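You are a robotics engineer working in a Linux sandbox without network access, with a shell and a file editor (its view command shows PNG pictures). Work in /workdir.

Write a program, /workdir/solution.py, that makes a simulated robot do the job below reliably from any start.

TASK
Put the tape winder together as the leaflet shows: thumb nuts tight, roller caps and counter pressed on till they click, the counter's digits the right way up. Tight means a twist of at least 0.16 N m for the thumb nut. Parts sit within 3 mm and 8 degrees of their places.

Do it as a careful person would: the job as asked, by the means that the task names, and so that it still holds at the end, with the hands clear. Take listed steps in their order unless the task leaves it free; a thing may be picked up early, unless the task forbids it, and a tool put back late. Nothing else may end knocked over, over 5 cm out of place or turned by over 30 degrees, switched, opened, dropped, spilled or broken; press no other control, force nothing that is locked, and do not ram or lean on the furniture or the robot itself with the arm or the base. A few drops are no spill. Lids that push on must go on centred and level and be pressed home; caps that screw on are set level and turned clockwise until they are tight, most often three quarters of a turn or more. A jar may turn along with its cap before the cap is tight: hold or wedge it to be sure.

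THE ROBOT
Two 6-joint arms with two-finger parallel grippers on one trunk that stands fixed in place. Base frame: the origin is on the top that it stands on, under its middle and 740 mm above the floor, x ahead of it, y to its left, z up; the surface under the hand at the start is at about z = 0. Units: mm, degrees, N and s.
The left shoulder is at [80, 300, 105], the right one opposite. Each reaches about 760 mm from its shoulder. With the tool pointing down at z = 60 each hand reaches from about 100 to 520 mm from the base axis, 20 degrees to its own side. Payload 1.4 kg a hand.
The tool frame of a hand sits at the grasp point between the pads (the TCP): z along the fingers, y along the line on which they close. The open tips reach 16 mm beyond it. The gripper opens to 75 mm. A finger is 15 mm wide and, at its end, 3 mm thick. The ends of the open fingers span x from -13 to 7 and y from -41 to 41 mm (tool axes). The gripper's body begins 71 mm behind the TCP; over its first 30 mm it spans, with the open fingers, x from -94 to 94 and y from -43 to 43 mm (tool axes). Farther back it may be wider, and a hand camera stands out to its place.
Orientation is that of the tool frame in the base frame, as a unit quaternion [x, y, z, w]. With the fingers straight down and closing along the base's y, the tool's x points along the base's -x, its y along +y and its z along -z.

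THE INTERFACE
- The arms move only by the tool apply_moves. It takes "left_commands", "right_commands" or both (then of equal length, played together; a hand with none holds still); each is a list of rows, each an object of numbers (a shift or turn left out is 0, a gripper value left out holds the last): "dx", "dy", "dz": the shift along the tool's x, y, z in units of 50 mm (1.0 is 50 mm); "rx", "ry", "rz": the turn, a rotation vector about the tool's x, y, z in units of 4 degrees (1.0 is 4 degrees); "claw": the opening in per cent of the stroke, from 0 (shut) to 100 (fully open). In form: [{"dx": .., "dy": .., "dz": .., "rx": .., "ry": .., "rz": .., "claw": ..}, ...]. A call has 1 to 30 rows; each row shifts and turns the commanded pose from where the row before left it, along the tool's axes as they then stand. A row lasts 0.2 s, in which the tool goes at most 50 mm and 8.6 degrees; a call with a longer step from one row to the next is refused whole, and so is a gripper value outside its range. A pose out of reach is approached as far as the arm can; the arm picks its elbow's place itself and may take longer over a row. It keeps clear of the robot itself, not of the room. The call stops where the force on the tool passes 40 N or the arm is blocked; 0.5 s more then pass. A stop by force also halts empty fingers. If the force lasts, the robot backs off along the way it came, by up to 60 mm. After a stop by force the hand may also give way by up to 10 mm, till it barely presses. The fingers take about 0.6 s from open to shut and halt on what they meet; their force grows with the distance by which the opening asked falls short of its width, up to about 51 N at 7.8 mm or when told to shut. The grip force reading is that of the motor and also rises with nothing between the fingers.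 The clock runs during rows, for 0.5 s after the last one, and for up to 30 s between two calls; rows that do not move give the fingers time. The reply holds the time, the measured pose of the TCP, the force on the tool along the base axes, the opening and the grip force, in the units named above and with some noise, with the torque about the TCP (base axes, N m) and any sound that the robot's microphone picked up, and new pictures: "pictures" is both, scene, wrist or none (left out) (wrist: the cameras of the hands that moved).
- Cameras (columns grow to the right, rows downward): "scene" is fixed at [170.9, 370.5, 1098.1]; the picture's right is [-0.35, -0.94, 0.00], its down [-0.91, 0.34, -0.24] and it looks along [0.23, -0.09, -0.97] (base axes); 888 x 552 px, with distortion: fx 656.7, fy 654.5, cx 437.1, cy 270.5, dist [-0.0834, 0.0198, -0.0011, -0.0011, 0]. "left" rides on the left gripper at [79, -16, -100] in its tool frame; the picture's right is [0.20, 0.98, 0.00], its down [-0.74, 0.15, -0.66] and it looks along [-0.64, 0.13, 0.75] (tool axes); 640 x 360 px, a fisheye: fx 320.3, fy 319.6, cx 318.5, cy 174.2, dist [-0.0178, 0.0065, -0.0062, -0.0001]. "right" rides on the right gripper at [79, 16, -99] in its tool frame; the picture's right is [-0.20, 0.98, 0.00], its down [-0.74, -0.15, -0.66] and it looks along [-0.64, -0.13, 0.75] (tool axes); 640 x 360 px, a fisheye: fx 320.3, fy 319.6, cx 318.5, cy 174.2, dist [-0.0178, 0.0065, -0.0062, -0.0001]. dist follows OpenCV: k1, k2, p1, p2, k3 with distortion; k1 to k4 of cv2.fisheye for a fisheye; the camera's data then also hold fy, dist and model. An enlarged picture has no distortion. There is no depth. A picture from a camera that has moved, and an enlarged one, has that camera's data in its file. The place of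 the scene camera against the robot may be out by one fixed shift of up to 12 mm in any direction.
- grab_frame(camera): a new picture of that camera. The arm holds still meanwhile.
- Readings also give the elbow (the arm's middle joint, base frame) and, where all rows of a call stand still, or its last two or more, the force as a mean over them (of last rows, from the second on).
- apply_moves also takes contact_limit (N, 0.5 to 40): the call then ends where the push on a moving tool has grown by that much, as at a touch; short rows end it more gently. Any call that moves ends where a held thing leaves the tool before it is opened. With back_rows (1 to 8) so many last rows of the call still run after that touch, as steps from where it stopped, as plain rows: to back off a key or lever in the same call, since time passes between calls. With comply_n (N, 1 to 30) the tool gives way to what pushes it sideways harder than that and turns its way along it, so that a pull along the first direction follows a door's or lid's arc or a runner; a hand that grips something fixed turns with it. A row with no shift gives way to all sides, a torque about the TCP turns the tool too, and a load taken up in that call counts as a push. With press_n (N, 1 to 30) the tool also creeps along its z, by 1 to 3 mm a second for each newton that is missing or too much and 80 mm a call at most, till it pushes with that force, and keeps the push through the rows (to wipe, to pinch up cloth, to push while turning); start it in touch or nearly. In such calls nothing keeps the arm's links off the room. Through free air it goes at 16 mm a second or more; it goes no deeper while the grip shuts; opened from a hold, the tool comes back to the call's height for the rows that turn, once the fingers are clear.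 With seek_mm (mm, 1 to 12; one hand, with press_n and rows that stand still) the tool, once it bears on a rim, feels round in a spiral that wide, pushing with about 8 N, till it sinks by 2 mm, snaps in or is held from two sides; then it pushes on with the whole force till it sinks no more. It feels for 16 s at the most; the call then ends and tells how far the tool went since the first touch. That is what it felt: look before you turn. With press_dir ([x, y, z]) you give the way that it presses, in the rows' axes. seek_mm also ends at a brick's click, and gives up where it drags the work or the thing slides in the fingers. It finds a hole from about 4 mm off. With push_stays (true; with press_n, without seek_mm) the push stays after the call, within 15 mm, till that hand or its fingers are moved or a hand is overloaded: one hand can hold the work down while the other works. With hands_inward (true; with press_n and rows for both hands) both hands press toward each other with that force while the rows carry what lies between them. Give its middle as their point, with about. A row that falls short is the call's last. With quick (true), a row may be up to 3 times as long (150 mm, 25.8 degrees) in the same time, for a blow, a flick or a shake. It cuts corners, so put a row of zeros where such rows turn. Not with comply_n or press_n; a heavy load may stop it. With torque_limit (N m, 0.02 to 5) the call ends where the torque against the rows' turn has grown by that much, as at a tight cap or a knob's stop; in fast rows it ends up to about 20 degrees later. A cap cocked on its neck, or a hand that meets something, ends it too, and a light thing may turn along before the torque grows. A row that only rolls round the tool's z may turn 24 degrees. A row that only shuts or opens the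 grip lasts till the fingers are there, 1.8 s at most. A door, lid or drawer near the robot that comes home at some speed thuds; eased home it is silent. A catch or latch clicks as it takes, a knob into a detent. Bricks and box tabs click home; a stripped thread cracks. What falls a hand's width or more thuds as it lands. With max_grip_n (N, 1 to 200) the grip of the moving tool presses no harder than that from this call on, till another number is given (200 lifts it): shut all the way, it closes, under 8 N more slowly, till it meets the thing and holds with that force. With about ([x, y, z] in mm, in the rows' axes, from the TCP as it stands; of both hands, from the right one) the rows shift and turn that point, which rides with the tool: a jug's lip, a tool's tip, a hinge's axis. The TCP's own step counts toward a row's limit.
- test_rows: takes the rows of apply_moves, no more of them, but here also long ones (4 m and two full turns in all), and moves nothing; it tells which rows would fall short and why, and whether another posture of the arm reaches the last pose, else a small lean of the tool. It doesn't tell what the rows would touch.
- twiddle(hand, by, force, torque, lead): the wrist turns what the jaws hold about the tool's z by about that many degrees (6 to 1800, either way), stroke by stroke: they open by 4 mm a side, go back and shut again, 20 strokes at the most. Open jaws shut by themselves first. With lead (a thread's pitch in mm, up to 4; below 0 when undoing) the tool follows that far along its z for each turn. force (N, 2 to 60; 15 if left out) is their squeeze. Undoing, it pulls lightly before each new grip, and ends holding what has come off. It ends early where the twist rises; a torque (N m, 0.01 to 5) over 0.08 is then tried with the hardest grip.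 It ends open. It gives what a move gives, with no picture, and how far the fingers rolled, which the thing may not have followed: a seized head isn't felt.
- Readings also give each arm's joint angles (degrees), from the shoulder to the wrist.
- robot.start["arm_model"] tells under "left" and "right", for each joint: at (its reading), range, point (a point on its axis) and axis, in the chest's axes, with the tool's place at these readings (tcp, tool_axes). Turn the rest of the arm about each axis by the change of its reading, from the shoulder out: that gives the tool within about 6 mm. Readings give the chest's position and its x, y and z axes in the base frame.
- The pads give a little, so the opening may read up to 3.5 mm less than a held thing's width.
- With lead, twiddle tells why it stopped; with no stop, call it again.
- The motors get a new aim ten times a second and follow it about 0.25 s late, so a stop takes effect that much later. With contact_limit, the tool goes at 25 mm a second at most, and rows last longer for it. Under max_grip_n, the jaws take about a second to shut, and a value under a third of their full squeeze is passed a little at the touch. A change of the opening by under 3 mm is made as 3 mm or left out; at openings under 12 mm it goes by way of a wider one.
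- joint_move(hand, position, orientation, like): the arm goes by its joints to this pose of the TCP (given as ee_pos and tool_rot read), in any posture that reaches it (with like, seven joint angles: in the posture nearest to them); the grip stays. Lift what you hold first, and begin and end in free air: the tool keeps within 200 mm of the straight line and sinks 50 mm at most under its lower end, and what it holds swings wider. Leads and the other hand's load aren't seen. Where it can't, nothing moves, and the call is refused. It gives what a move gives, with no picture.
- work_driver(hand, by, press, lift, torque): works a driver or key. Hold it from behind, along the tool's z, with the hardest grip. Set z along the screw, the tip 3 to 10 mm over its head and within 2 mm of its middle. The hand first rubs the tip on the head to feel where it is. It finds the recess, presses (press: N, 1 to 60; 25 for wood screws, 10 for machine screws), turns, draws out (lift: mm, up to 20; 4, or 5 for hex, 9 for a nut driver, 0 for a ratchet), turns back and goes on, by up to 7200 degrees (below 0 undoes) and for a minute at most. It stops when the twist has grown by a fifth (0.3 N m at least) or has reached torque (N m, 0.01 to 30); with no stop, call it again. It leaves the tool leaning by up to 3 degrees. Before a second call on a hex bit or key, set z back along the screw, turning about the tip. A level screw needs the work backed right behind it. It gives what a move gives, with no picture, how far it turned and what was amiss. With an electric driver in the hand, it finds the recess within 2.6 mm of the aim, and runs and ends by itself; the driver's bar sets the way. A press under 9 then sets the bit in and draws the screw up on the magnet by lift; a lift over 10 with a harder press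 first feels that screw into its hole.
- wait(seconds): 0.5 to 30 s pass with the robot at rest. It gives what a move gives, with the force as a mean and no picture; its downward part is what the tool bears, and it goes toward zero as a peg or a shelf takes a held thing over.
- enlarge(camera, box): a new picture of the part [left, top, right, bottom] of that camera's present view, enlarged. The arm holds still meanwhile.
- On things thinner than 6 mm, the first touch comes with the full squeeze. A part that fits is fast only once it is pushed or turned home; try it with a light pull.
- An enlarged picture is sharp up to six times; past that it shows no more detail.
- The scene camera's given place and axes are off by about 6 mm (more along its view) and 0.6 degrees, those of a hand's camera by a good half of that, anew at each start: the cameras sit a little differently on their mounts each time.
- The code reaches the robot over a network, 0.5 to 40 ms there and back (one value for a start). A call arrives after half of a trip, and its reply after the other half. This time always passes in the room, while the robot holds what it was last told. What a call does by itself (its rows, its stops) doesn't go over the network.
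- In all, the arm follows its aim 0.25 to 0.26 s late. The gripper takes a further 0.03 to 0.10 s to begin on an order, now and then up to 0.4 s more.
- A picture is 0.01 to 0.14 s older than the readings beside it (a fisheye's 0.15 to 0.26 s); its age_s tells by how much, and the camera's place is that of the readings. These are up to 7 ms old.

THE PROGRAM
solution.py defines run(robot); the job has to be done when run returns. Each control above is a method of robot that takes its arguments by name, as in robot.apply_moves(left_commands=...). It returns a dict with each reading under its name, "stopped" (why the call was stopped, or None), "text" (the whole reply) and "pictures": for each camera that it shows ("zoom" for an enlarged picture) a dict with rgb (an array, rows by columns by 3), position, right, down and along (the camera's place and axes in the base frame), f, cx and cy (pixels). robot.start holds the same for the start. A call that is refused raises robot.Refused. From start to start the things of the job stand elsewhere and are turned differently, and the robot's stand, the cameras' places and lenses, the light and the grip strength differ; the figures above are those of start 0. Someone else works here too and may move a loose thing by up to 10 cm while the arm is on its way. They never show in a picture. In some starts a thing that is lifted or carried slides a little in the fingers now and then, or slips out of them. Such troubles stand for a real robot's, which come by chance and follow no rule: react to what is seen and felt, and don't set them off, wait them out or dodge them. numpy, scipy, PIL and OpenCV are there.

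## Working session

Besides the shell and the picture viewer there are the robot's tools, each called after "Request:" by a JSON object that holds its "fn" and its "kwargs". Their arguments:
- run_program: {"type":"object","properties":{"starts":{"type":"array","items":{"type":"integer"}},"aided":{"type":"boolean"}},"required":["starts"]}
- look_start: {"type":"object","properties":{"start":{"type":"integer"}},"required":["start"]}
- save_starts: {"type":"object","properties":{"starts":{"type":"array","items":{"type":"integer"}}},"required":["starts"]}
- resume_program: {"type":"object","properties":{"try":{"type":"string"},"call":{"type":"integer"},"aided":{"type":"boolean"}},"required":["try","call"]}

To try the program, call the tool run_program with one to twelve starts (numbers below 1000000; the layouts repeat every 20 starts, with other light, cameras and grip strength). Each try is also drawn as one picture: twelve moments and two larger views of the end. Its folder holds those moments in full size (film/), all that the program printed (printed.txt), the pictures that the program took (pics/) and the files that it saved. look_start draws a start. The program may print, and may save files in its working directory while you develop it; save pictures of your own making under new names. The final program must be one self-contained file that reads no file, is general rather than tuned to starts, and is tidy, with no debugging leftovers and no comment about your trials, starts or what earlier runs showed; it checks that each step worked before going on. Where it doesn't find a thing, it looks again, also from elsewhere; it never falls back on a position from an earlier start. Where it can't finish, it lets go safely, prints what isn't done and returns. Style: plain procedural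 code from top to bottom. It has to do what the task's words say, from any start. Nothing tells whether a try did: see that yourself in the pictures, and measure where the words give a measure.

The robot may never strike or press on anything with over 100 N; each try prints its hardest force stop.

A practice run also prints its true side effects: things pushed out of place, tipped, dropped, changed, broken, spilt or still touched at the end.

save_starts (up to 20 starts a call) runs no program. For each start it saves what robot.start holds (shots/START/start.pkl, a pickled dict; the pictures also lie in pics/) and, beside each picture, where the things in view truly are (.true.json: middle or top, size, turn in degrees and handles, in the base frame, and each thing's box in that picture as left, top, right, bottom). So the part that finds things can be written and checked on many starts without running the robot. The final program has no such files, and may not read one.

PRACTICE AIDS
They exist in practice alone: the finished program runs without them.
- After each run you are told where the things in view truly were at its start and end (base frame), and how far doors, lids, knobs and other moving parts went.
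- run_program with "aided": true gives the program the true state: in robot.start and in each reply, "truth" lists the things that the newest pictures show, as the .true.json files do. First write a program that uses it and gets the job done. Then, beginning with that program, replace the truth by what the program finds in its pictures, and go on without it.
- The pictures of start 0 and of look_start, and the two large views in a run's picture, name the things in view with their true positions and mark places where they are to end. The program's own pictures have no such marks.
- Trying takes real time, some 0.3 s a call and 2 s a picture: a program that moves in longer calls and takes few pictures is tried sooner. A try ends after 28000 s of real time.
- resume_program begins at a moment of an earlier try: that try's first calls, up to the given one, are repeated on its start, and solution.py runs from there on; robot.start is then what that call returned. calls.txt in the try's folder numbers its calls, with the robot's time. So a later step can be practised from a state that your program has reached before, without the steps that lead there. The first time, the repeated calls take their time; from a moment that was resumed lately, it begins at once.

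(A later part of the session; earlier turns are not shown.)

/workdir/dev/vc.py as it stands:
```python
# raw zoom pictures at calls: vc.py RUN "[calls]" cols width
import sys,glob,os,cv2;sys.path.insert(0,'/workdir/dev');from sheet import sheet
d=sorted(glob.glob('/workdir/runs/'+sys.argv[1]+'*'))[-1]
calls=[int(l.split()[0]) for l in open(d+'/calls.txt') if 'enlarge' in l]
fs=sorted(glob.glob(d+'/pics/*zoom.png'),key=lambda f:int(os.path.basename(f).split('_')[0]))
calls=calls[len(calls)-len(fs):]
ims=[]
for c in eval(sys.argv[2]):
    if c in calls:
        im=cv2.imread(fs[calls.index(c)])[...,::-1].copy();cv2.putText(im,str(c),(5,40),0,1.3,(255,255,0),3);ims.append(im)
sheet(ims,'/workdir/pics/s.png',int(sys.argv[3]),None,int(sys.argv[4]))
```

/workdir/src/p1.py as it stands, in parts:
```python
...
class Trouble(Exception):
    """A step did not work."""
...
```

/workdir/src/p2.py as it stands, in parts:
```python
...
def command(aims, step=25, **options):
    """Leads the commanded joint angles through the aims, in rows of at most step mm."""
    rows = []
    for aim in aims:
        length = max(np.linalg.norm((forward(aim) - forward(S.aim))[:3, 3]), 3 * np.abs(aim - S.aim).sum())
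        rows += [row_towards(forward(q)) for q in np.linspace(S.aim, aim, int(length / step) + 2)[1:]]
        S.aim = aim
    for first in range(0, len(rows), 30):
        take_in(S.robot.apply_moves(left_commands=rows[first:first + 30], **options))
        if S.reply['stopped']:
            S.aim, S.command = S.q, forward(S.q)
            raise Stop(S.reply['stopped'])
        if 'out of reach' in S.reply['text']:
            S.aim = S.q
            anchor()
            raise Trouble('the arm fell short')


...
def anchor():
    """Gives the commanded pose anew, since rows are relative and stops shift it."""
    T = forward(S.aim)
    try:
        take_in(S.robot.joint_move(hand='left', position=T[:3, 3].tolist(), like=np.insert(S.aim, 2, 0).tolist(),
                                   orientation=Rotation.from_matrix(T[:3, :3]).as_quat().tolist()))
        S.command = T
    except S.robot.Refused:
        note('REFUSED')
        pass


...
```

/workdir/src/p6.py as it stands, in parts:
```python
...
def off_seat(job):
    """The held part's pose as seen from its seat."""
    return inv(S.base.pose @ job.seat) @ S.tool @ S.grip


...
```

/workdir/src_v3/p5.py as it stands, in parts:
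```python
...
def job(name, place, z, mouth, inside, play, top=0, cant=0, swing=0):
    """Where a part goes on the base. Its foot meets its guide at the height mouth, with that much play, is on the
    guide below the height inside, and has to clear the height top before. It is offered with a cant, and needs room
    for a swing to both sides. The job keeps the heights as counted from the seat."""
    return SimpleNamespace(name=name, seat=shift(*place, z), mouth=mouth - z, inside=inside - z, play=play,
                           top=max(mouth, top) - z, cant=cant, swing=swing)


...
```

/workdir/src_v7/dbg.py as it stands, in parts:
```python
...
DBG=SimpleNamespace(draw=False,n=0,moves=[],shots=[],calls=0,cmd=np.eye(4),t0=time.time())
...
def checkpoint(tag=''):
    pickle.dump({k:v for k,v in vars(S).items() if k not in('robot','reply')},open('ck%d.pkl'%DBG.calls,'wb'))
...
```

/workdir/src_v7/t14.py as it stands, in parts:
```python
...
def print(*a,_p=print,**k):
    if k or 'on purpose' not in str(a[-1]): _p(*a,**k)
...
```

View /workdir/pics/s.png

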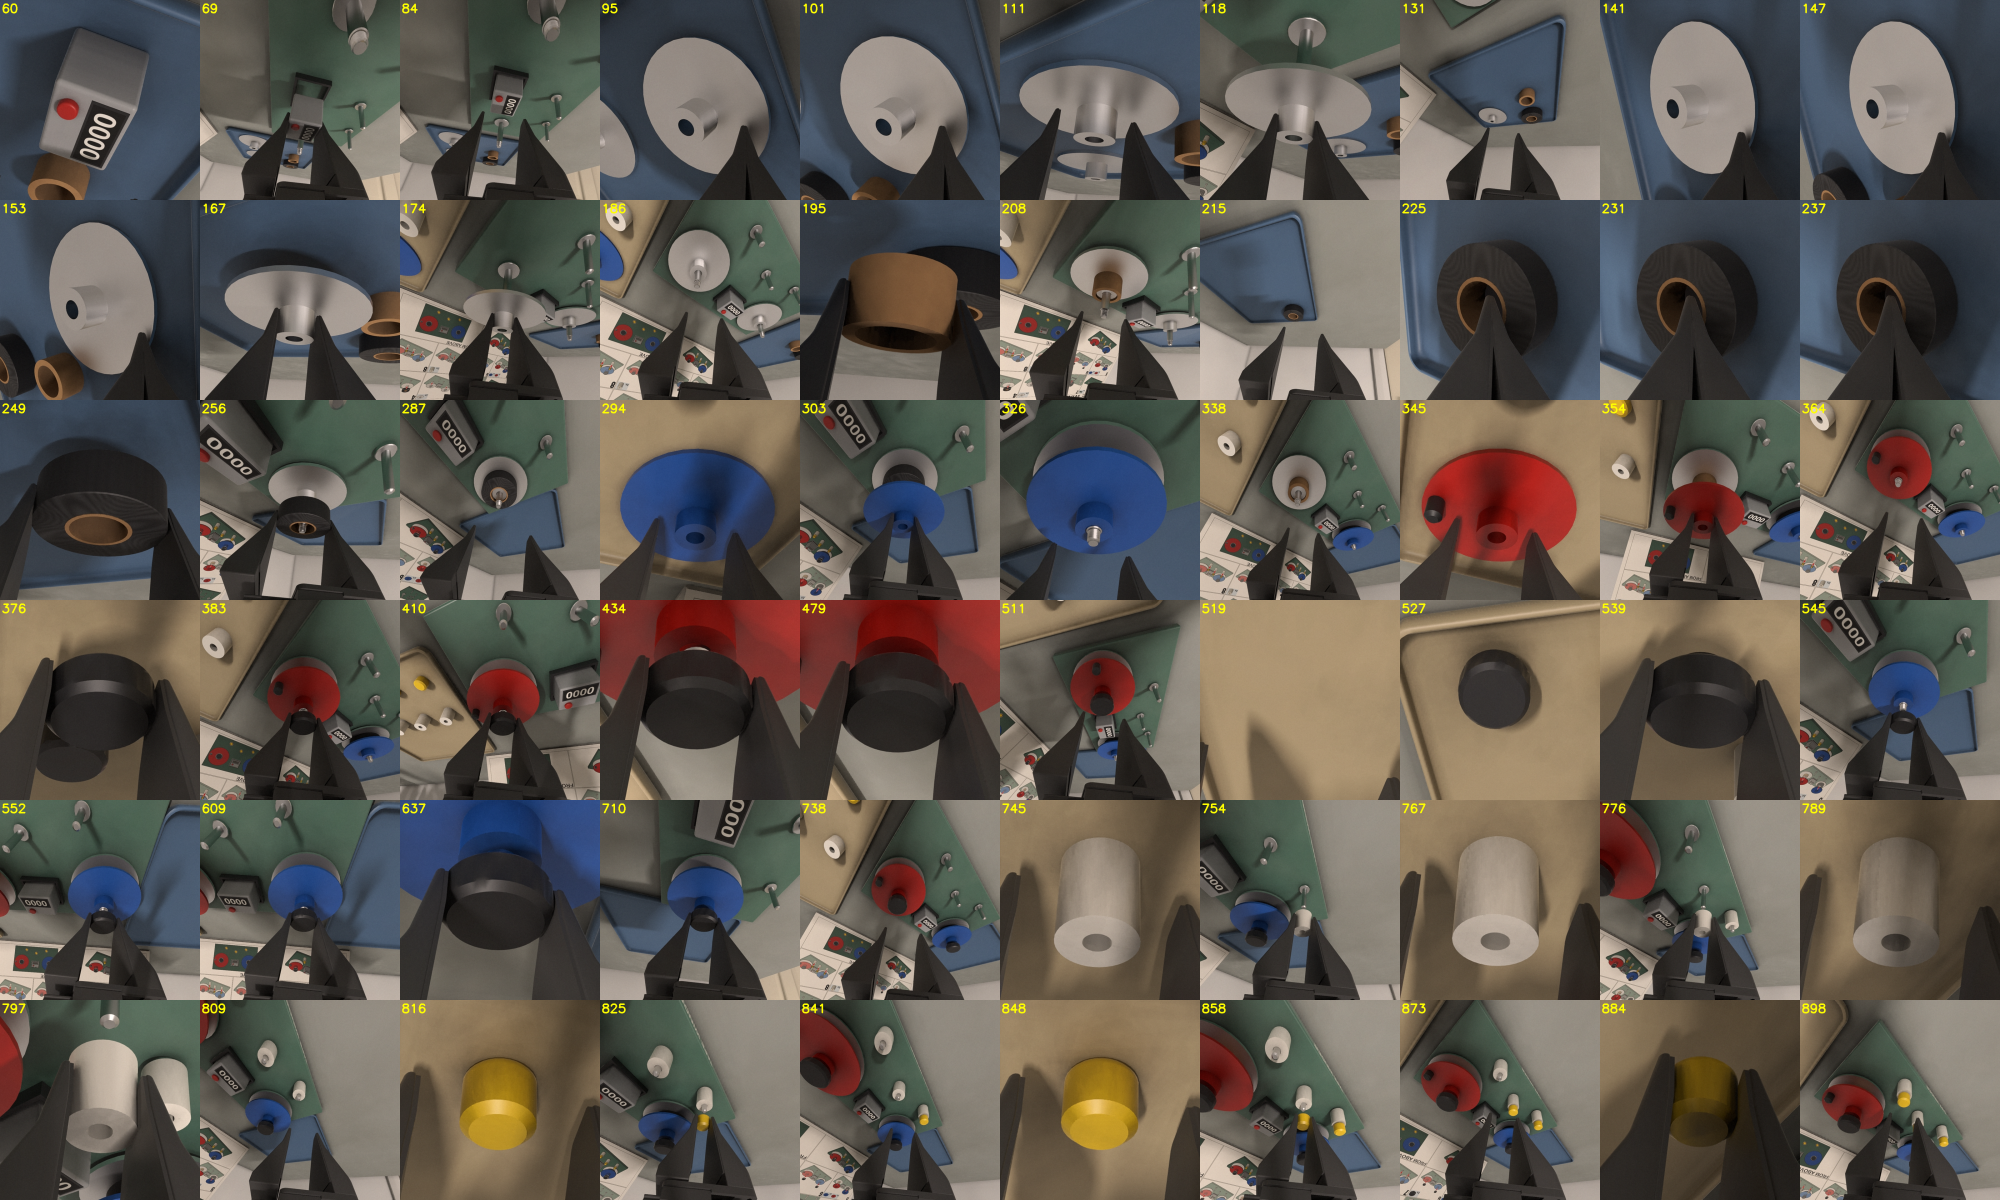

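```bash
cd /workdir && sed -n 250,338p runs/058_start116/calls.txt | sed 's/apply_moves/am/; s/joint_move/jm/; s/ s / /' | tr '\n' ';'; python3 dev/vc.py 058_start116 "list(range(250,339))" 6 330
```

```text
250 391.9 am;251 392.6 jm;252 392.6 enlarge;253 392.8 enlarge;254 393.9 am;255 397.5 am;256 397.5 enlarge;257 400.2 am;258 402.7 am;259 405.2 am;260 407.7 am;261 407.7 enlarge;262 410.1 am;263 411.2 am;264 416.3 am;265 417.8 am;266 423.7 am;267 425.2 am;268 431.2 am;269 432.7 am;270 438.6 am;271 440.1 am;272 446.0 am;273 447.6 am;274 453.5 am;275 455.0 am;276 460.9 am;277 462.4 am;278 468.3 am;279 469.9 am;280 475.8 am;281 476.9 am;282 478.0 am;283 479.3 am;284 479.3 enlarge;285 481.3 am;286 482.0 jm;287 482.0 enlarge;288 482.0 enlarge;289 484.9 am;290 488.7 am;291 489.4 jm;292 489.4 enlarge;293 491.3 am;294 491.3 enlarge;295 493.9 am;296 495.6 am;297 496.7 am;298 496.7 enlarge;299 501.5 am;300 502.2 jm;301 502.2 enlarge;302 503.9 am;303 503.9 enlarge;304 506.6 am;305 510.7 am;306 512.6 am;307 518.5 am;308 520.0 am;309 525.9 am;310 527.5 am;311 533.4 am;312 535.1 am;313 541.0 am;314 542.7 am;315 547.3 am;316 548.2 am;317 549.3 am;318 550.6 am;319 552.0 am;320 552.7 jm;321 552.7 enlarge;322 552.7 enlarge;323 556.8 am;324 558.4 am;325 559.1 jm;326 559.1 enlarge;327 560.8 am;328 560.8 enlarge;329 563.8 am;330 565.5 am;331 567.0 am;332 568.1 am;333 569.2 am;334 570.6 am;335 570.6 enlarge;336 573.2 am;337 573.9 jm;338 573.9 enlarge;
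```

View /workdir/pics/s.png

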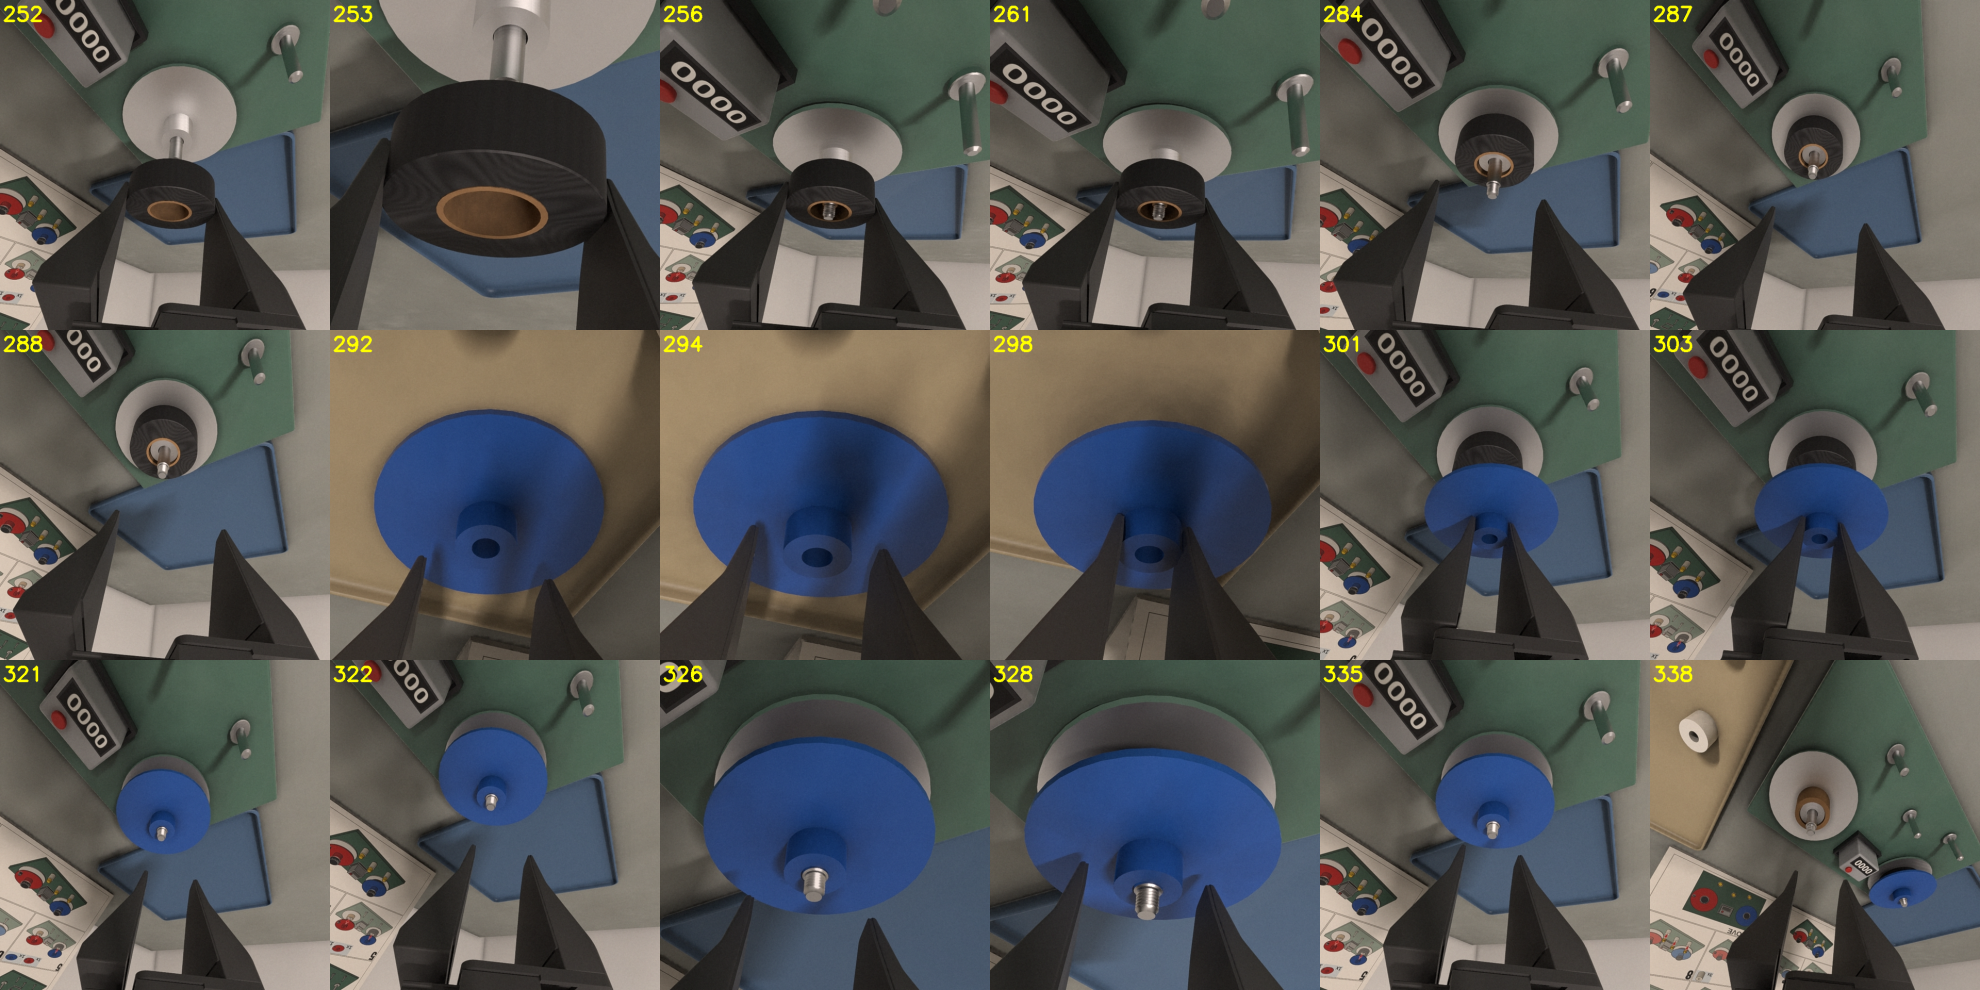

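```bash
cd /workdir && cp solution.py dev/final_057.py && python3 - <<'E'
import glob
for d in sorted(glob.glob('runs/05[5678]_start*')):
    L=[l.split() for l in open(d+'/calls.txt')]
    L=[(int(l[0]),float(l[1]),l[3]) for l in L if l[0].isdigit()]
    dur=[(b[0],b[1]-a[1],b[2]) for a,b in zip(L,L[1:])]
    j=[n for (n,t,k),(n2,t2,k2) in zip(dur[1:],dur) if k=='apply_moves' and 5.6<t<6.2 and k2=='apply_moves' and t2<2.2]
    print(d[5:],j)
E
grep -n "def slide_home" -A16 src/p*.py | cut -c1-170; cat b.sh; cat LL
```

```text
055_start81 [265, 357, 362, 367, 372, 380, 385, 390, 403, 408, 413, 418, 426, 431, 436, 441, 449, 454, 530, 535, 553, 566, 571, 576, 581, 583, 589, 594, 599, 604, 612, 617]
055_start83 []
055_start85 [179, 309, 397, 402, 407, 412, 420, 425, 430, 435, 443, 448, 453, 466, 476, 481, 489, 494, 499, 547, 562, 580, 603, 608, 621, 626, 644, 654, 672]
055_start87 [87, 138, 326, 331, 336, 341, 349, 354, 359, 364, 372, 382, 387, 395, 400, 405, 410, 418, 423, 425, 479, 484, 489, 494, 496, 501, 511, 518, 524, 529, 534, 539, 547, 552, 554, 557, 562, 570, 575]
055_start89 [180, 288, 355, 398, 403, 408, 413, 421, 426, 431, 436, 444, 449, 454, 459, 467, 469, 472, 477, 482, 490, 495, 558, 568, 573, 581, 586, 591, 596, 604, 609, 614, 619, 632, 637, 642, 650, 655, 673, 683, 688]
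055_start92 [163, 398, 403, 408, 413, 421, 423, 426, 431, 436, 449, 454, 459, 477, 490, 495, 553, 558, 560, 563, 568, 576, 581, 583, 591, 593, 599, 604, 606, 609, 614, 622, 624, 627, 632, 637, 644, 649, 651, 654]
056_start84 [360, 394, 399, 404, 409, 417, 419, 427, 440, 445, 450, 455, 463, 468, 473, 478, 486, 491, 555, 562, 565, 570, 580, 583, 588, 590, 593, 601, 606, 611, 616, 623, 625, 628, 630, 633, 635, 638, 645, 650, 685, 688]
056_start86 [350, 355, 360, 365, 378, 383, 388, 396, 401, 406, 411, 419, 424, 429, 434, 442, 447, 511, 516, 541, 544, 562, 572, 580, 585, 603, 608]
056_start91 [91, 316, 321, 326, 331, 339, 344, 349, 354, 362, 367, 372, 377, 385, 390, 395, 407, 412, 414, 467, 472, 477, 482, 490, 495, 500, 502, 505, 507, 513, 518, 523, 528, 536, 541, 546, 551, 553, 559, 561, 564]
056_start93 [320, 513, 515, 518, 528, 536, 541, 546, 551, 559, 564, 569, 574, 582, 587, 597, 605, 610]
056_start95 [400, 405, 410, 415, 422, 427, 432, 437, 445, 450, 455, 460, 467, 472, 477, 482, 490, 495, 551, 556, 561, 566, 574, 576, 579, 584, 586, 589, 602, 604, 607, 612, 620, 622, 625, 627, 630, 632, 635, 643, 648, 653, 655, 658, 671, 673, 676, 681]
056_start97 [108, 355, 360, 365, 370, 378, 383, 388, 393, 402, 405, 410, 412, 415, 417, 425, 428, 430, 433, 435, 438, 446, 451, 509, 511, 514, 516, 519, 521, 524, 526, 531, 536, 541, 546, 548, 554, 559, 564, 569, 582, 584, 587, 589, 592, 605, 610, 617, 623, 625, 628]
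056_start98 [92, 140, 329, 344, 352, 357, 362, 375, 380, 385, 390, 398, 403, 408, 413, 421, 426, 480, 485, 490, 495, 503, 513, 518, 525, 530, 535, 540, 552, 570, 575]
056_start99 [94, 348, 350, 353, 358, 363, 371, 376, 381, 386, 394, 399, 404, 409, 417, 422, 427, 432, 440, 445, 447, 514, 519, 532, 537, 555, 560, 565, 570, 578, 583, 588, 593]
057_start100 [376, 381, 386, 391, 393, 399, 404, 409, 414, 422, 427, 432, 437, 445, 450, 455, 460, 468, 473, 560, 565, 570, 575, 588, 593, 598, 608, 611, 616, 621, 629, 634, 639, 646, 652, 657, 662, 667, 715]
057_start101 [329, 334, 339, 344, 352, 357, 362, 364, 367, 375, 380, 385, 390, 398, 403, 408, 413, 421, 485, 495, 507, 509, 512, 517, 522, 524, 530, 535, 540, 545, 553, 558, 563, 568, 570, 581]
057_start102 [278, 363, 365, 368, 373, 378, 390, 395, 400, 408, 413, 418, 423, 431, 436, 441, 446, 453, 455, 458, 527, 533, 539, 548, 566, 575, 581, 587, 593, 602, 614, 620, 629, 635, 641, 647, 662, 668, 674, 676]
057_start103 [248, 423, 428, 433, 438, 446, 451, 456, 461, 469, 474, 479, 484, 492, 497, 502, 507, 515, 520, 710]
057_start104 [347, 352, 357, 362, 370, 375, 380, 385, 398, 403, 408, 416, 421, 426, 431, 439, 441, 444, 503, 508, 515, 518, 526, 536, 538, 541, 549, 551, 559, 564, 572, 579, 582, 587, 595, 597]
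057_start105 [246, 360, 362, 398, 403, 408, 413, 421, 426, 431, 436, 449, 454, 459, 461, 467, 472, 477, 482, 490, 495, 551, 566, 574, 584, 589, 597, 602, 612, 620, 625, 630, 643, 648, 653, 658, 666, 671, 676, 681]
057_start106 [332, 337, 342, 347, 355, 360, 365, 370, 378, 383, 388, 393, 401, 406, 411, 416, 424, 429, 488, 490, 493, 498, 511, 516, 518, 521, 526, 534, 536, 539, 546, 557, 562, 567, 572, 574, 585]
057_start107 [149, 333, 343, 348, 355, 360, 365, 378, 383, 388, 393, 401, 406, 411, 416, 429, 486, 491, 496, 501, 509, 511, 514, 524, 532, 542, 547, 555, 557, 560, 565, 570, 578, 583, 706]
057_start108 [350, 355, 360, 365, 373, 378, 383, 388, 396, 401, 406, 411, 419, 424, 429, 434, 442, 447, 512, 518, 539, 545, 554, 560, 566, 572, 587, 593, 599, 608, 614, 620, 626, 628]
057_start109 [362, 399, 404, 409, 414, 422, 427, 432, 437, 445, 450, 455, 460, 473, 478, 483, 490, 492, 495, 554, 559, 564, 582, 592, 600, 605, 610, 623, 628, 633, 638, 651, 661, 669, 674, 684]
057_start110 [89, 252, 339, 344, 349, 354, 361, 366, 371, 376, 378, 384, 389, 394, 399, 407, 412, 417, 422, 430, 435, 495, 505, 510, 527, 532, 540, 545, 552, 555, 568, 573, 578, 586]
057_start111 [355, 360, 362, 365, 370, 378, 383, 385, 388, 390, 393, 401, 403, 406, 411, 413, 416, 424, 429, 434, 447, 452, 454, 507, 512, 518, 523, 541, 546, 570, 583, 588, 601]
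058_start112 [399, 404, 406, 409, 414, 422, 427, 429, 432, 437, 445, 450, 455, 468, 478, 483, 490, 495, 601, 614, 619, 621, 624, 626, 629, 631, 637, 642, 647, 649, 665, 667, 670, 672, 675, 677, 688, 706]
058_start113 [340, 345, 350, 355, 363, 368, 373, 378, 386, 391, 396, 401, 409, 414, 419, 424, 432, 437, 538, 543, 553, 561, 566, 571, 576, 584, 589, 599, 601, 607, 617, 622, 635]
058_start114 [121, 226, 397, 406, 412, 418, 424, 439, 445, 460, 466, 472, 478, 553, 555, 558, 563, 565, 568, 570, 576, 578, 581, 586, 588, 591, 593, 599, 601, 604, 606, 609, 614, 622, 627, 629, 632, 637, 639, 645, 647, 650, 652, 655, 657, 660, 662, 668, 673]
058_start115 [153, 375, 380, 385, 390, 397, 402, 407, 412, 420, 425, 430, 435, 443, 448, 453, 458, 466, 471, 541, 543, 546, 548, 551, 556, 558, 564, 566, 569, 571, 574, 576, 579, 581, 587, 589, 592, 594, 597, 599, 602, 610, 615, 620, 622, 625, 633, 635, 638, 643, 645, 648, 650, 656, 661, 663, 666, 668, 671, 679, 684, 689]
058_start116 [266, 268, 270, 272, 274, 276, 278, 280, 307, 309, 311, 313, 391, 396, 401, 406, 414, 419, 424, 429, 437, 442, 447, 452, 459, 464, 469, 474, 482, 487, 489, 673]
058_start117 [170, 281, 373, 378, 383, 388, 396, 401, 406, 411, 419, 424, 429, 434, 436, 442, 447, 452, 457, 465, 467, 470, 508, 553, 555, 558, 560, 563, 568, 576, 578, 581, 583, 586, 591, 593, 599, 604, 609, 611, 614, 622, 624, 627, 629, 632, 634, 637, 645, 650, 652, 655, 660, 668, 670, 673, 678]
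058_start118 [139, 342, 347, 357, 365, 370, 375, 380, 388, 393, 398, 403, 411, 416, 421, 426, 439, 501, 506, 511, 524, 529, 539, 552, 557, 562, 570, 575, 585, 593, 598]
058_start119 [97, 336, 346, 351, 359, 364, 369, 374, 382, 387, 392, 397, 405, 415, 420, 428, 433, 492, 497, 502, 507, 515, 520, 525, 530, 538, 543, 548, 553, 561, 571, 576, 584, 589, 591]
src/p6.py:248:def slide_home(job):
src/p6.py-249-    """Lowers the held part along its guide, and jiggles it where it sticks."""
src/p6.py-250-    spin = 0 if S.held.keyed else spin_on_seat(job)
src/p6.py-251-    for _ in range(9):
src/p6.py-252-        height = off_seat(job)[2, 3]
src/p6.py-253-        heights = np.linspace(height, max(height - 14, 0), 4)[1:]
src/p6.py-254-        steer([need(over_seat(job, spin, z)) for z in heights], step=5, pause=False, push=(0, 0, -3))
src/p6.py-255-        note('down', untwist(off_seat(job)), S.reply['left_contact_force'])
src/p6.py-256-        if off_seat(job)[2, 3] < 2:
src/p6.py-257-            return
src/p6.py-258-        if off_seat(job)[2, 3] > height - 2:
src/p6.py-259-            bear((3, 0, -2), (-3, 0, -2), (0, 3, -2), (0, -3, -2), (0, 0, -2))
src/p6.py-260-
src/p6.py-261-
src/p6.py-262-def press_home(job):
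src/p6.py-263-    """Presses the held part down, harder and harder, till it clicks. Only later attempts go up to the hardest push."""
src/p6.py-264-    spin = 0 if S.held.keyed else spin_on_seat(job)
cd /workdir; cat src/p?.py src/$1.py src/dbg.py > solution.py
#!/bin/bash
# LL run from to
sed 's/np.float64//g' /workdir/runs/$1*/log.txt | grep -v 'settle\|found\|stops so far\|stray?\|joint_move' | awk -v a=$2 -v b=$3 '{n=substr($1,2)+0} n>=a && n<=b' | sed -E 's/([0-9]\.[0-9]{2})[0-9]+/\1/g; s/ +/ /g' | cut -c1-${4:-150}
```

```bash
cd /workdir && cat src/t0.py; ls src; sed -n 1,70p src/dbg.py
```

```text
_do_job=do_job
def do_job(job):
    DBG.draw=True
    _do_job(job)
dbg.py
p1.py
p2.py
p3.py
p4.py
p5.py
p6.py
p7.py
p8.py
t0.py
t1.py
t10.py
t11.py
t12.py
t13.py
t14.py
t15.py
t16.py
t17.py
t18.py
t19.py
t2.py
t20.py
t3.py
t4.py
t5.py
t6.py
t7.py
t8.py
t9.py


# ================= development hooks
import pickle,time,traceback
np.set_printoptions(precision=2,suppress=True,linewidth=200)
DBG=SimpleNamespace(draw=False,n=0,moves=[],shots=[],calls=0,cmd=np.eye(4),t0=time.time())
def note(*w):
    with open('log.txt','a') as f: print('[%d]'%DBG.calls,*[round(float(x),2) if isinstance(x,(float,np.floating)) else x for x in w],file=f)
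class Spy:
    def __init__(s,r): s.r=r;s.start=r.start;s.Refused=r.Refused
    def __getattr__(s,k):
        def f(**a):
            DBG.calls+=1
            for r in a.get('left_commands',[]): DBG.cmd=DBG.cmd@twist([r.get(n,0)*u for n,u in zip(('dx','dy','dz','rx','ry','rz'),(50,50,50,4,4,4))])
            o=getattr(s.r,k)(**a)
            if k not in('enlarge','grab_frame','test_rows'):
                L=[l for l in o['text'].split('\n') if l.strip() and not l.startswith(('left joints','right joints','left_','right_','chest','t:','stops so far'))]
                if 0: pass
                elif L: note('   >>',k,{x:y for x,y in a.items() if 'commands' not in x},'|',' / '.join(L))
            return o
        return f
_take_in=take_in
def take_in(r):
    _take_in(r)
    DBG.moves.append(dict(cmd=DBG.cmd,raw=np.delete(r['left_joint angles'],2),pos=r['left_ee_pos'],rot=r['left_tool_rot'],call=DBG.calls,t=r['t'],aim=(S.q if S.aim is None else S.aim).copy(),q=S.q.copy(),tool=S.tool,F=r['left_contact_force'],M=r['left_wrist_torque'],gap=S.gap,gf=r['left_finger_force'],stopped=r['stopped'],held=S.held.name if S.held else None))
def overlay(picture,T,edges,tag):
    img=picture.image.astype(np.uint8).copy();k=1.5
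    img=cv2.resize(img,None,fx=k,fy=k,interpolation=cv2.INTER_CUBIC)
    if len(edges):
        for u in project(picture,apply(T,edges[:,:3])): cv2.circle(img,tuple(np.round(((u+.5)*k-.5)*16).astype(int).tolist()),14,(255,0,255),-1,cv2.LINE_AA,4)
    cv2.putText(img,'%d c%d %s'%(DBG.n,DBG.calls,tag),(4,22),0,.8,(255,255,0),2,cv2.LINE_AA)
    cv2.imwrite('v%04d_c%d.jpg'%(DBG.n,DBG.calls),img[...,::-1],[1,88]);DBG.n+=1
_fit_thing=fit_thing
def fit_thing(picture,thing,expected,spread,slack):
    T,share=_fit_thing(picture,thing,expected,spread,slack);pictures=[picture]
    if getattr(DBG,'draw',True):
        for p in pictures: overlay(p,T,visible_edges(p,thing,T),'%s %.2f'%(thing.name,share))
        if getattr(DBG,'keep',False): DBG.shots.append(dict(call=DBG.calls,name=thing.name,T=T,expected=expected,share=share,held=thing is S.held,pics=[{**{k:v for k,v in vars(p).items() if not k.startswith('tensor')},'image':p.image.round().astype(np.uint8)} for p in pictures]))
    return T,share
def checkpoint(tag=''):
    pickle.dump({k:v for k,v in vars(S).items() if k not in('robot','reply')},open('ck%d.pkl'%DBG.calls,'wb'))
def restore(robot,run,call):
    import glob
    d=glob.glob('/workdir/runs/%s*'%run)[0];c=max(k for k in (int(f.split('/ck')[1][:-4]) for f in glob.glob(d+'/ck*.pkl')) if k<=call)
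    S.origin=np.eye(4);vars(S).update(pickle.load(open(d+'/ck%d.pkl'%c,'rb')));S.robot=robot;S.reply=robot.start;DBG.calls=call;DBG.draw=DBG.keep=True;S.command=getattr(S,'command',forward(S.aim));S.started=getattr(S,'started',None);S.clicked=getattr(S,'clicked',False)
    S.base.form=BASE;S.base.plain=1
    if not hasattr(S,'trays'): S.trays={0:S.base.pose@shift(-285,76,0),1:S.base.pose@shift(285,76,0)}
    if c!=call:
        S.aim=[m for m in pickle.load(open(d+'/log.pkl','rb'))['moves'] if m['call']<=call][-1]['aim'];take_in(robot.start);anchor()
    for p in S.things:
        if p.name in KINDS: vars(p).update(vars(KINDS[p.name]))
_run=run
def run(robot):
    try: _run(Spy(robot))
    except Exception: note(traceback.format_exc());print(traceback.format_exc()[-600:])
    note('real s',time.time()-DBG.t0,'sim t',S.reply['t'])
    pickle.dump(dict(moves=DBG.moves,shots=DBG.shots,S={k:v for k,v in vars(S).items() if k not in('robot','reply')}),open('log.pkl','wb'))
```

```bash
cd /workdir && cat > src/t21.py <<'E'
_do_job=do_job
def do_job(job):
    DBG.draw=True
    if job.name=='thumb nut': raise Trouble('test ends here')
    checkpoint()
    _do_job(job)
E
sh b.sh t21 && python3 -c "import solution"
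```

```text
(no output)
```

Request:
{"fn": "run_program", "kwargs": {"starts": [116]}}

```text
start 116: the program ran to its end; ended at 592 s after 381 calls; force stops 0; side effects: none; picture: runs/059_start116/film.png
truly, at the start (base frame, mm): winder base middle [438.0, 285.0, 34.0], turned -135.0 degrees; lower flange middle [778.0, 445.0, 14.0], turned -135.0 degrees; lower flange middle [693.0, 361.0, 14.0], turned -135.0 degrees; full roll middle [701.0, 539.0, 14.0], turned -135.0 degrees; upper flange middle [375.0, 42.0, 12.0], turned -135.0 degrees; empty core middle [647.0, 484.0, 14.0], turned -135.0 degrees; crank flange middle [290.0, -42.0, 12.0], turned -135.0 degrees; guide roller middle [331.0, 120.0, 16.0], turned -135.0 degrees; guide roller middle [293.0, 82.0, 16.0], turned -135.0 degrees; guide roller middle [255.0, 44.0, 16.0], turned -135.0 degrees; thumb nut middle [170.0, 47.0, 13.0], turned 135.0 degrees; thumb nut middle [214.0, 3.0, 13.0], turned 135.0 degrees; roller cap middle [287.0, 164.0, 11.0], turned 135.0 degrees; roller cap middle [249.0, 126.0, 11.0], turned 135.0 degrees; roller cap middle [211.0, 88.0, 11.0], turned 135.0 degrees; counter middle [595.0, 433.0, 23.0], turned -135.0 degrees
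truly, at the end (base frame, mm): winder base middle [438.0, 285.0, 34.0], turned -135.0 degrees; lower flange middle [392.0, 209.0, 28.0], turned -151.0 degrees; lower flange middle [512.0, 332.0, 28.0], turned -137.0 degrees; full roll middle [511.0, 332.0, 31.0], turned -128.0 degrees; upper flange middle [512.0, 332.0, 49.0], turned -91.0 degrees; empty core middle [391.0, 209.0, 31.0], turned 110.0 degrees; crank flange middle [392.0, 209.0, 49.0], turned -135.0 degrees; guide roller middle [331.0, 120.0, 16.0], turned -135.0 degrees; guide roller middle [293.0, 82.0, 16.0], turned -135.0 degrees; guide roller middle [255.0, 44.0, 16.0], turned -135.0 degrees; thumb nut middle [170.0, 47.0, 13.0], turned 135.0 degrees; thumb nut middle [214.0, 3.0, 13.0], turned 135.0 degrees; roller cap middle [287.0, 164.0, 11.0], turned 135.0 degrees; roller cap middle [249.0, 126.0, 11.0], turned 135.0 degrees; roller cap middle [211.0, 88.0, 11.0], turned 135.0 degrees; counter middle [459.0, 263.0, 33.0], turned -134.0 degrees
Trying again: the counter did not click
Trying again: the empty core was not where it had been
Giving up: test ends here
Not done: thumb nut, thumb nut, guide roller, guide roller, guide roller, roller cap, roller cap, roller cap, direction of the crank
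```

```bash
cd /workdir && grep -h "down" runs/059_start116/log.txt | sed -E 's/([0-9]\.[0-9]{2})[0-9]+/\1/g; s/ +/ /g' | cut -c1-110 | head -24; echo; python3 - <<'E'
import glob,re,numpy as np
# last 'down' reading of each slide in the 14 logged runs
for d in sorted(glob.glob('/workdir/runs/05[569]_start*')):
    rows=[]
    for l in open(d+'/log.txt'):
        m=re.match(r'\[(\d+)\] down \[(.*?)\] \[(.*?)\]',l)
        if m: rows.append((int(m[1]),float(m[2].split()[2]),np.linalg.norm([float(x) for x in m[3].split(',')])))
    last=[r for r,n in zip(rows,rows[1:]+[(9999,)]) if n[0]-r[0]>3]
    print(d[-11:],' '.join('%.1f'%r[1] for r in last),'| n',len(rows),'maxF %.0f'%max(r[2] for r in rows))
E
```

```text
[156] down [ 0.84 -0.98 22. -1.01 0.39 130.24] [2.2, 0.3, 1.1]
[157] down [ 1.26 -0.75 0.81 -1.13 0.43 130.22] [2.0, 0.2, 2.0]
[210] down [ 0.04 -1.11 23.11 -0.64 0.28 120.05] [0.8, -0.9, 0.7]
[211] down [ 0.49 -1.17 5.75 -0.73 0.35 120.02] [1.4, -1.4, 1.7]
[212] down [ 0.28 -1.1 0.72 -0.32 0.09 120.03] [-0.5, 0.4, 6.4]
[257] down [ 0.91 1.32 0.58 -0.4 -0.26 29.93] [2.6, 0.5, 5.7]
[318] down [ -0.48 -1.43 -0.26 -0.07 0.42 140.64] [-1.6, 0.1, 4.4]
[343] down [ 0.15 -1.01 0.65 -1.14 0.28 140.27] [1.2, 0.5, 4.4]
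[371] down [ 0.29 -0.14 0.08 -0.43 -0.27 0.09] [1.4, 0.5, 5.6]

055_start81 0.8 0.7 -0.2 0.0 1.0 0.8 1.4 0.9 0.7 | n 17 maxF 13
055_start83 1.2 0.6 0.9 0.7 1.4 0.1 0.7 0.8 1.3 | n 17 maxF 13
055_start85 0.8 0.7 1.0 0.7 0.7 0.9 0.8 1.7 1.1 | n 16 maxF 9
055_start87 0.4 0.3 0.7 0.2 0.8 1.2 0.5 0.9 0.8 | n 17 maxF 14
055_start89 1.0 0.3 0.3 0.6 1.0 0.6 1.2 1.0 0.6 | n 17 maxF 14
055_start92 1.5 1.0 1.0 0.9 0.5 0.2 1.2 1.2 1.0 | n 17 maxF 14
056_start84 1.2 0.5 0.7 0.3 0.5 1.9 1.5 0.6 0.8 | n 19 maxF 12
056_start86 1.1 0.8 0.3 1.1 1.3 1.0 1.4 1.3 1.2 | n 17 maxF 13
056_start91 1.7 0.3 0.5 0.3 0.0 0.5 1.6 0.8 1.5 | n 15 maxF 7
056_start93 0.8 1.3 0.3 -0.3 0.2 0.5 0.7 1.0 0.5 | n 16 maxF 11
056_start95 0.7 0.6 1.2 0.4 0.9 -0.4 1.1 1.5 1.1 | n 15 maxF 6
056_start97 0.9 0.7 0.3 -0.2 0.7 0.6 1.3 0.8 0.8 | n 17 maxF 9
056_start98 1.0 0.8 0.1 -0.3 -0.2 1.3 0.9 1.1 1.0 | n 16 maxF 15
056_start99 2.0 0.8 0.7 0.9 0.9 1.1 1.1 1.6 0.8 | n 17 maxF 12
59_start116 0.8 0.7 0.6 -0.3 0.7 0.1 | n 9 maxF 6
```

```bash
cd /workdir && python3 - <<'E'
s=open('src/p6.py').read()
a='''    """Lowers the held part along its guide, and jiggles it where it sticks."""
'''
b='''    """Lowers the held part along its guide, and jiggles it where it sticks well above its seat."""
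'''
assert s.count(a)==1
s=s.replace(a,b)
a='''        if off_seat(job)[2, 3] < 2:
            return
        if off_seat(job)[2, 3] > height - 2:
'''
b='''        if off_seat(job)[2, 3] < 2 or height < 4:
            return
        if off_seat(job)[2, 3] > height - 2:
'''
assert s.count(a)==1
s=s.replace(a,b)
open('src/p6.py','w').write(s)
E
python3 dev/fin.py /workdir/solution.py && python3 -c "import solution" && diff dev/final_057.py solution.py
```

```text
1924 lines
1517c1517
<     """Lowers the held part along its guide, and jiggles it where it sticks."""
---
>     """Lowers the held part along its guide, and jiggles it where it sticks well above its seat."""
1523c1523
<         if off_seat(job)[2, 3] < 2:
---
>         if off_seat(job)[2, 3] < 2 or height < 4:
```

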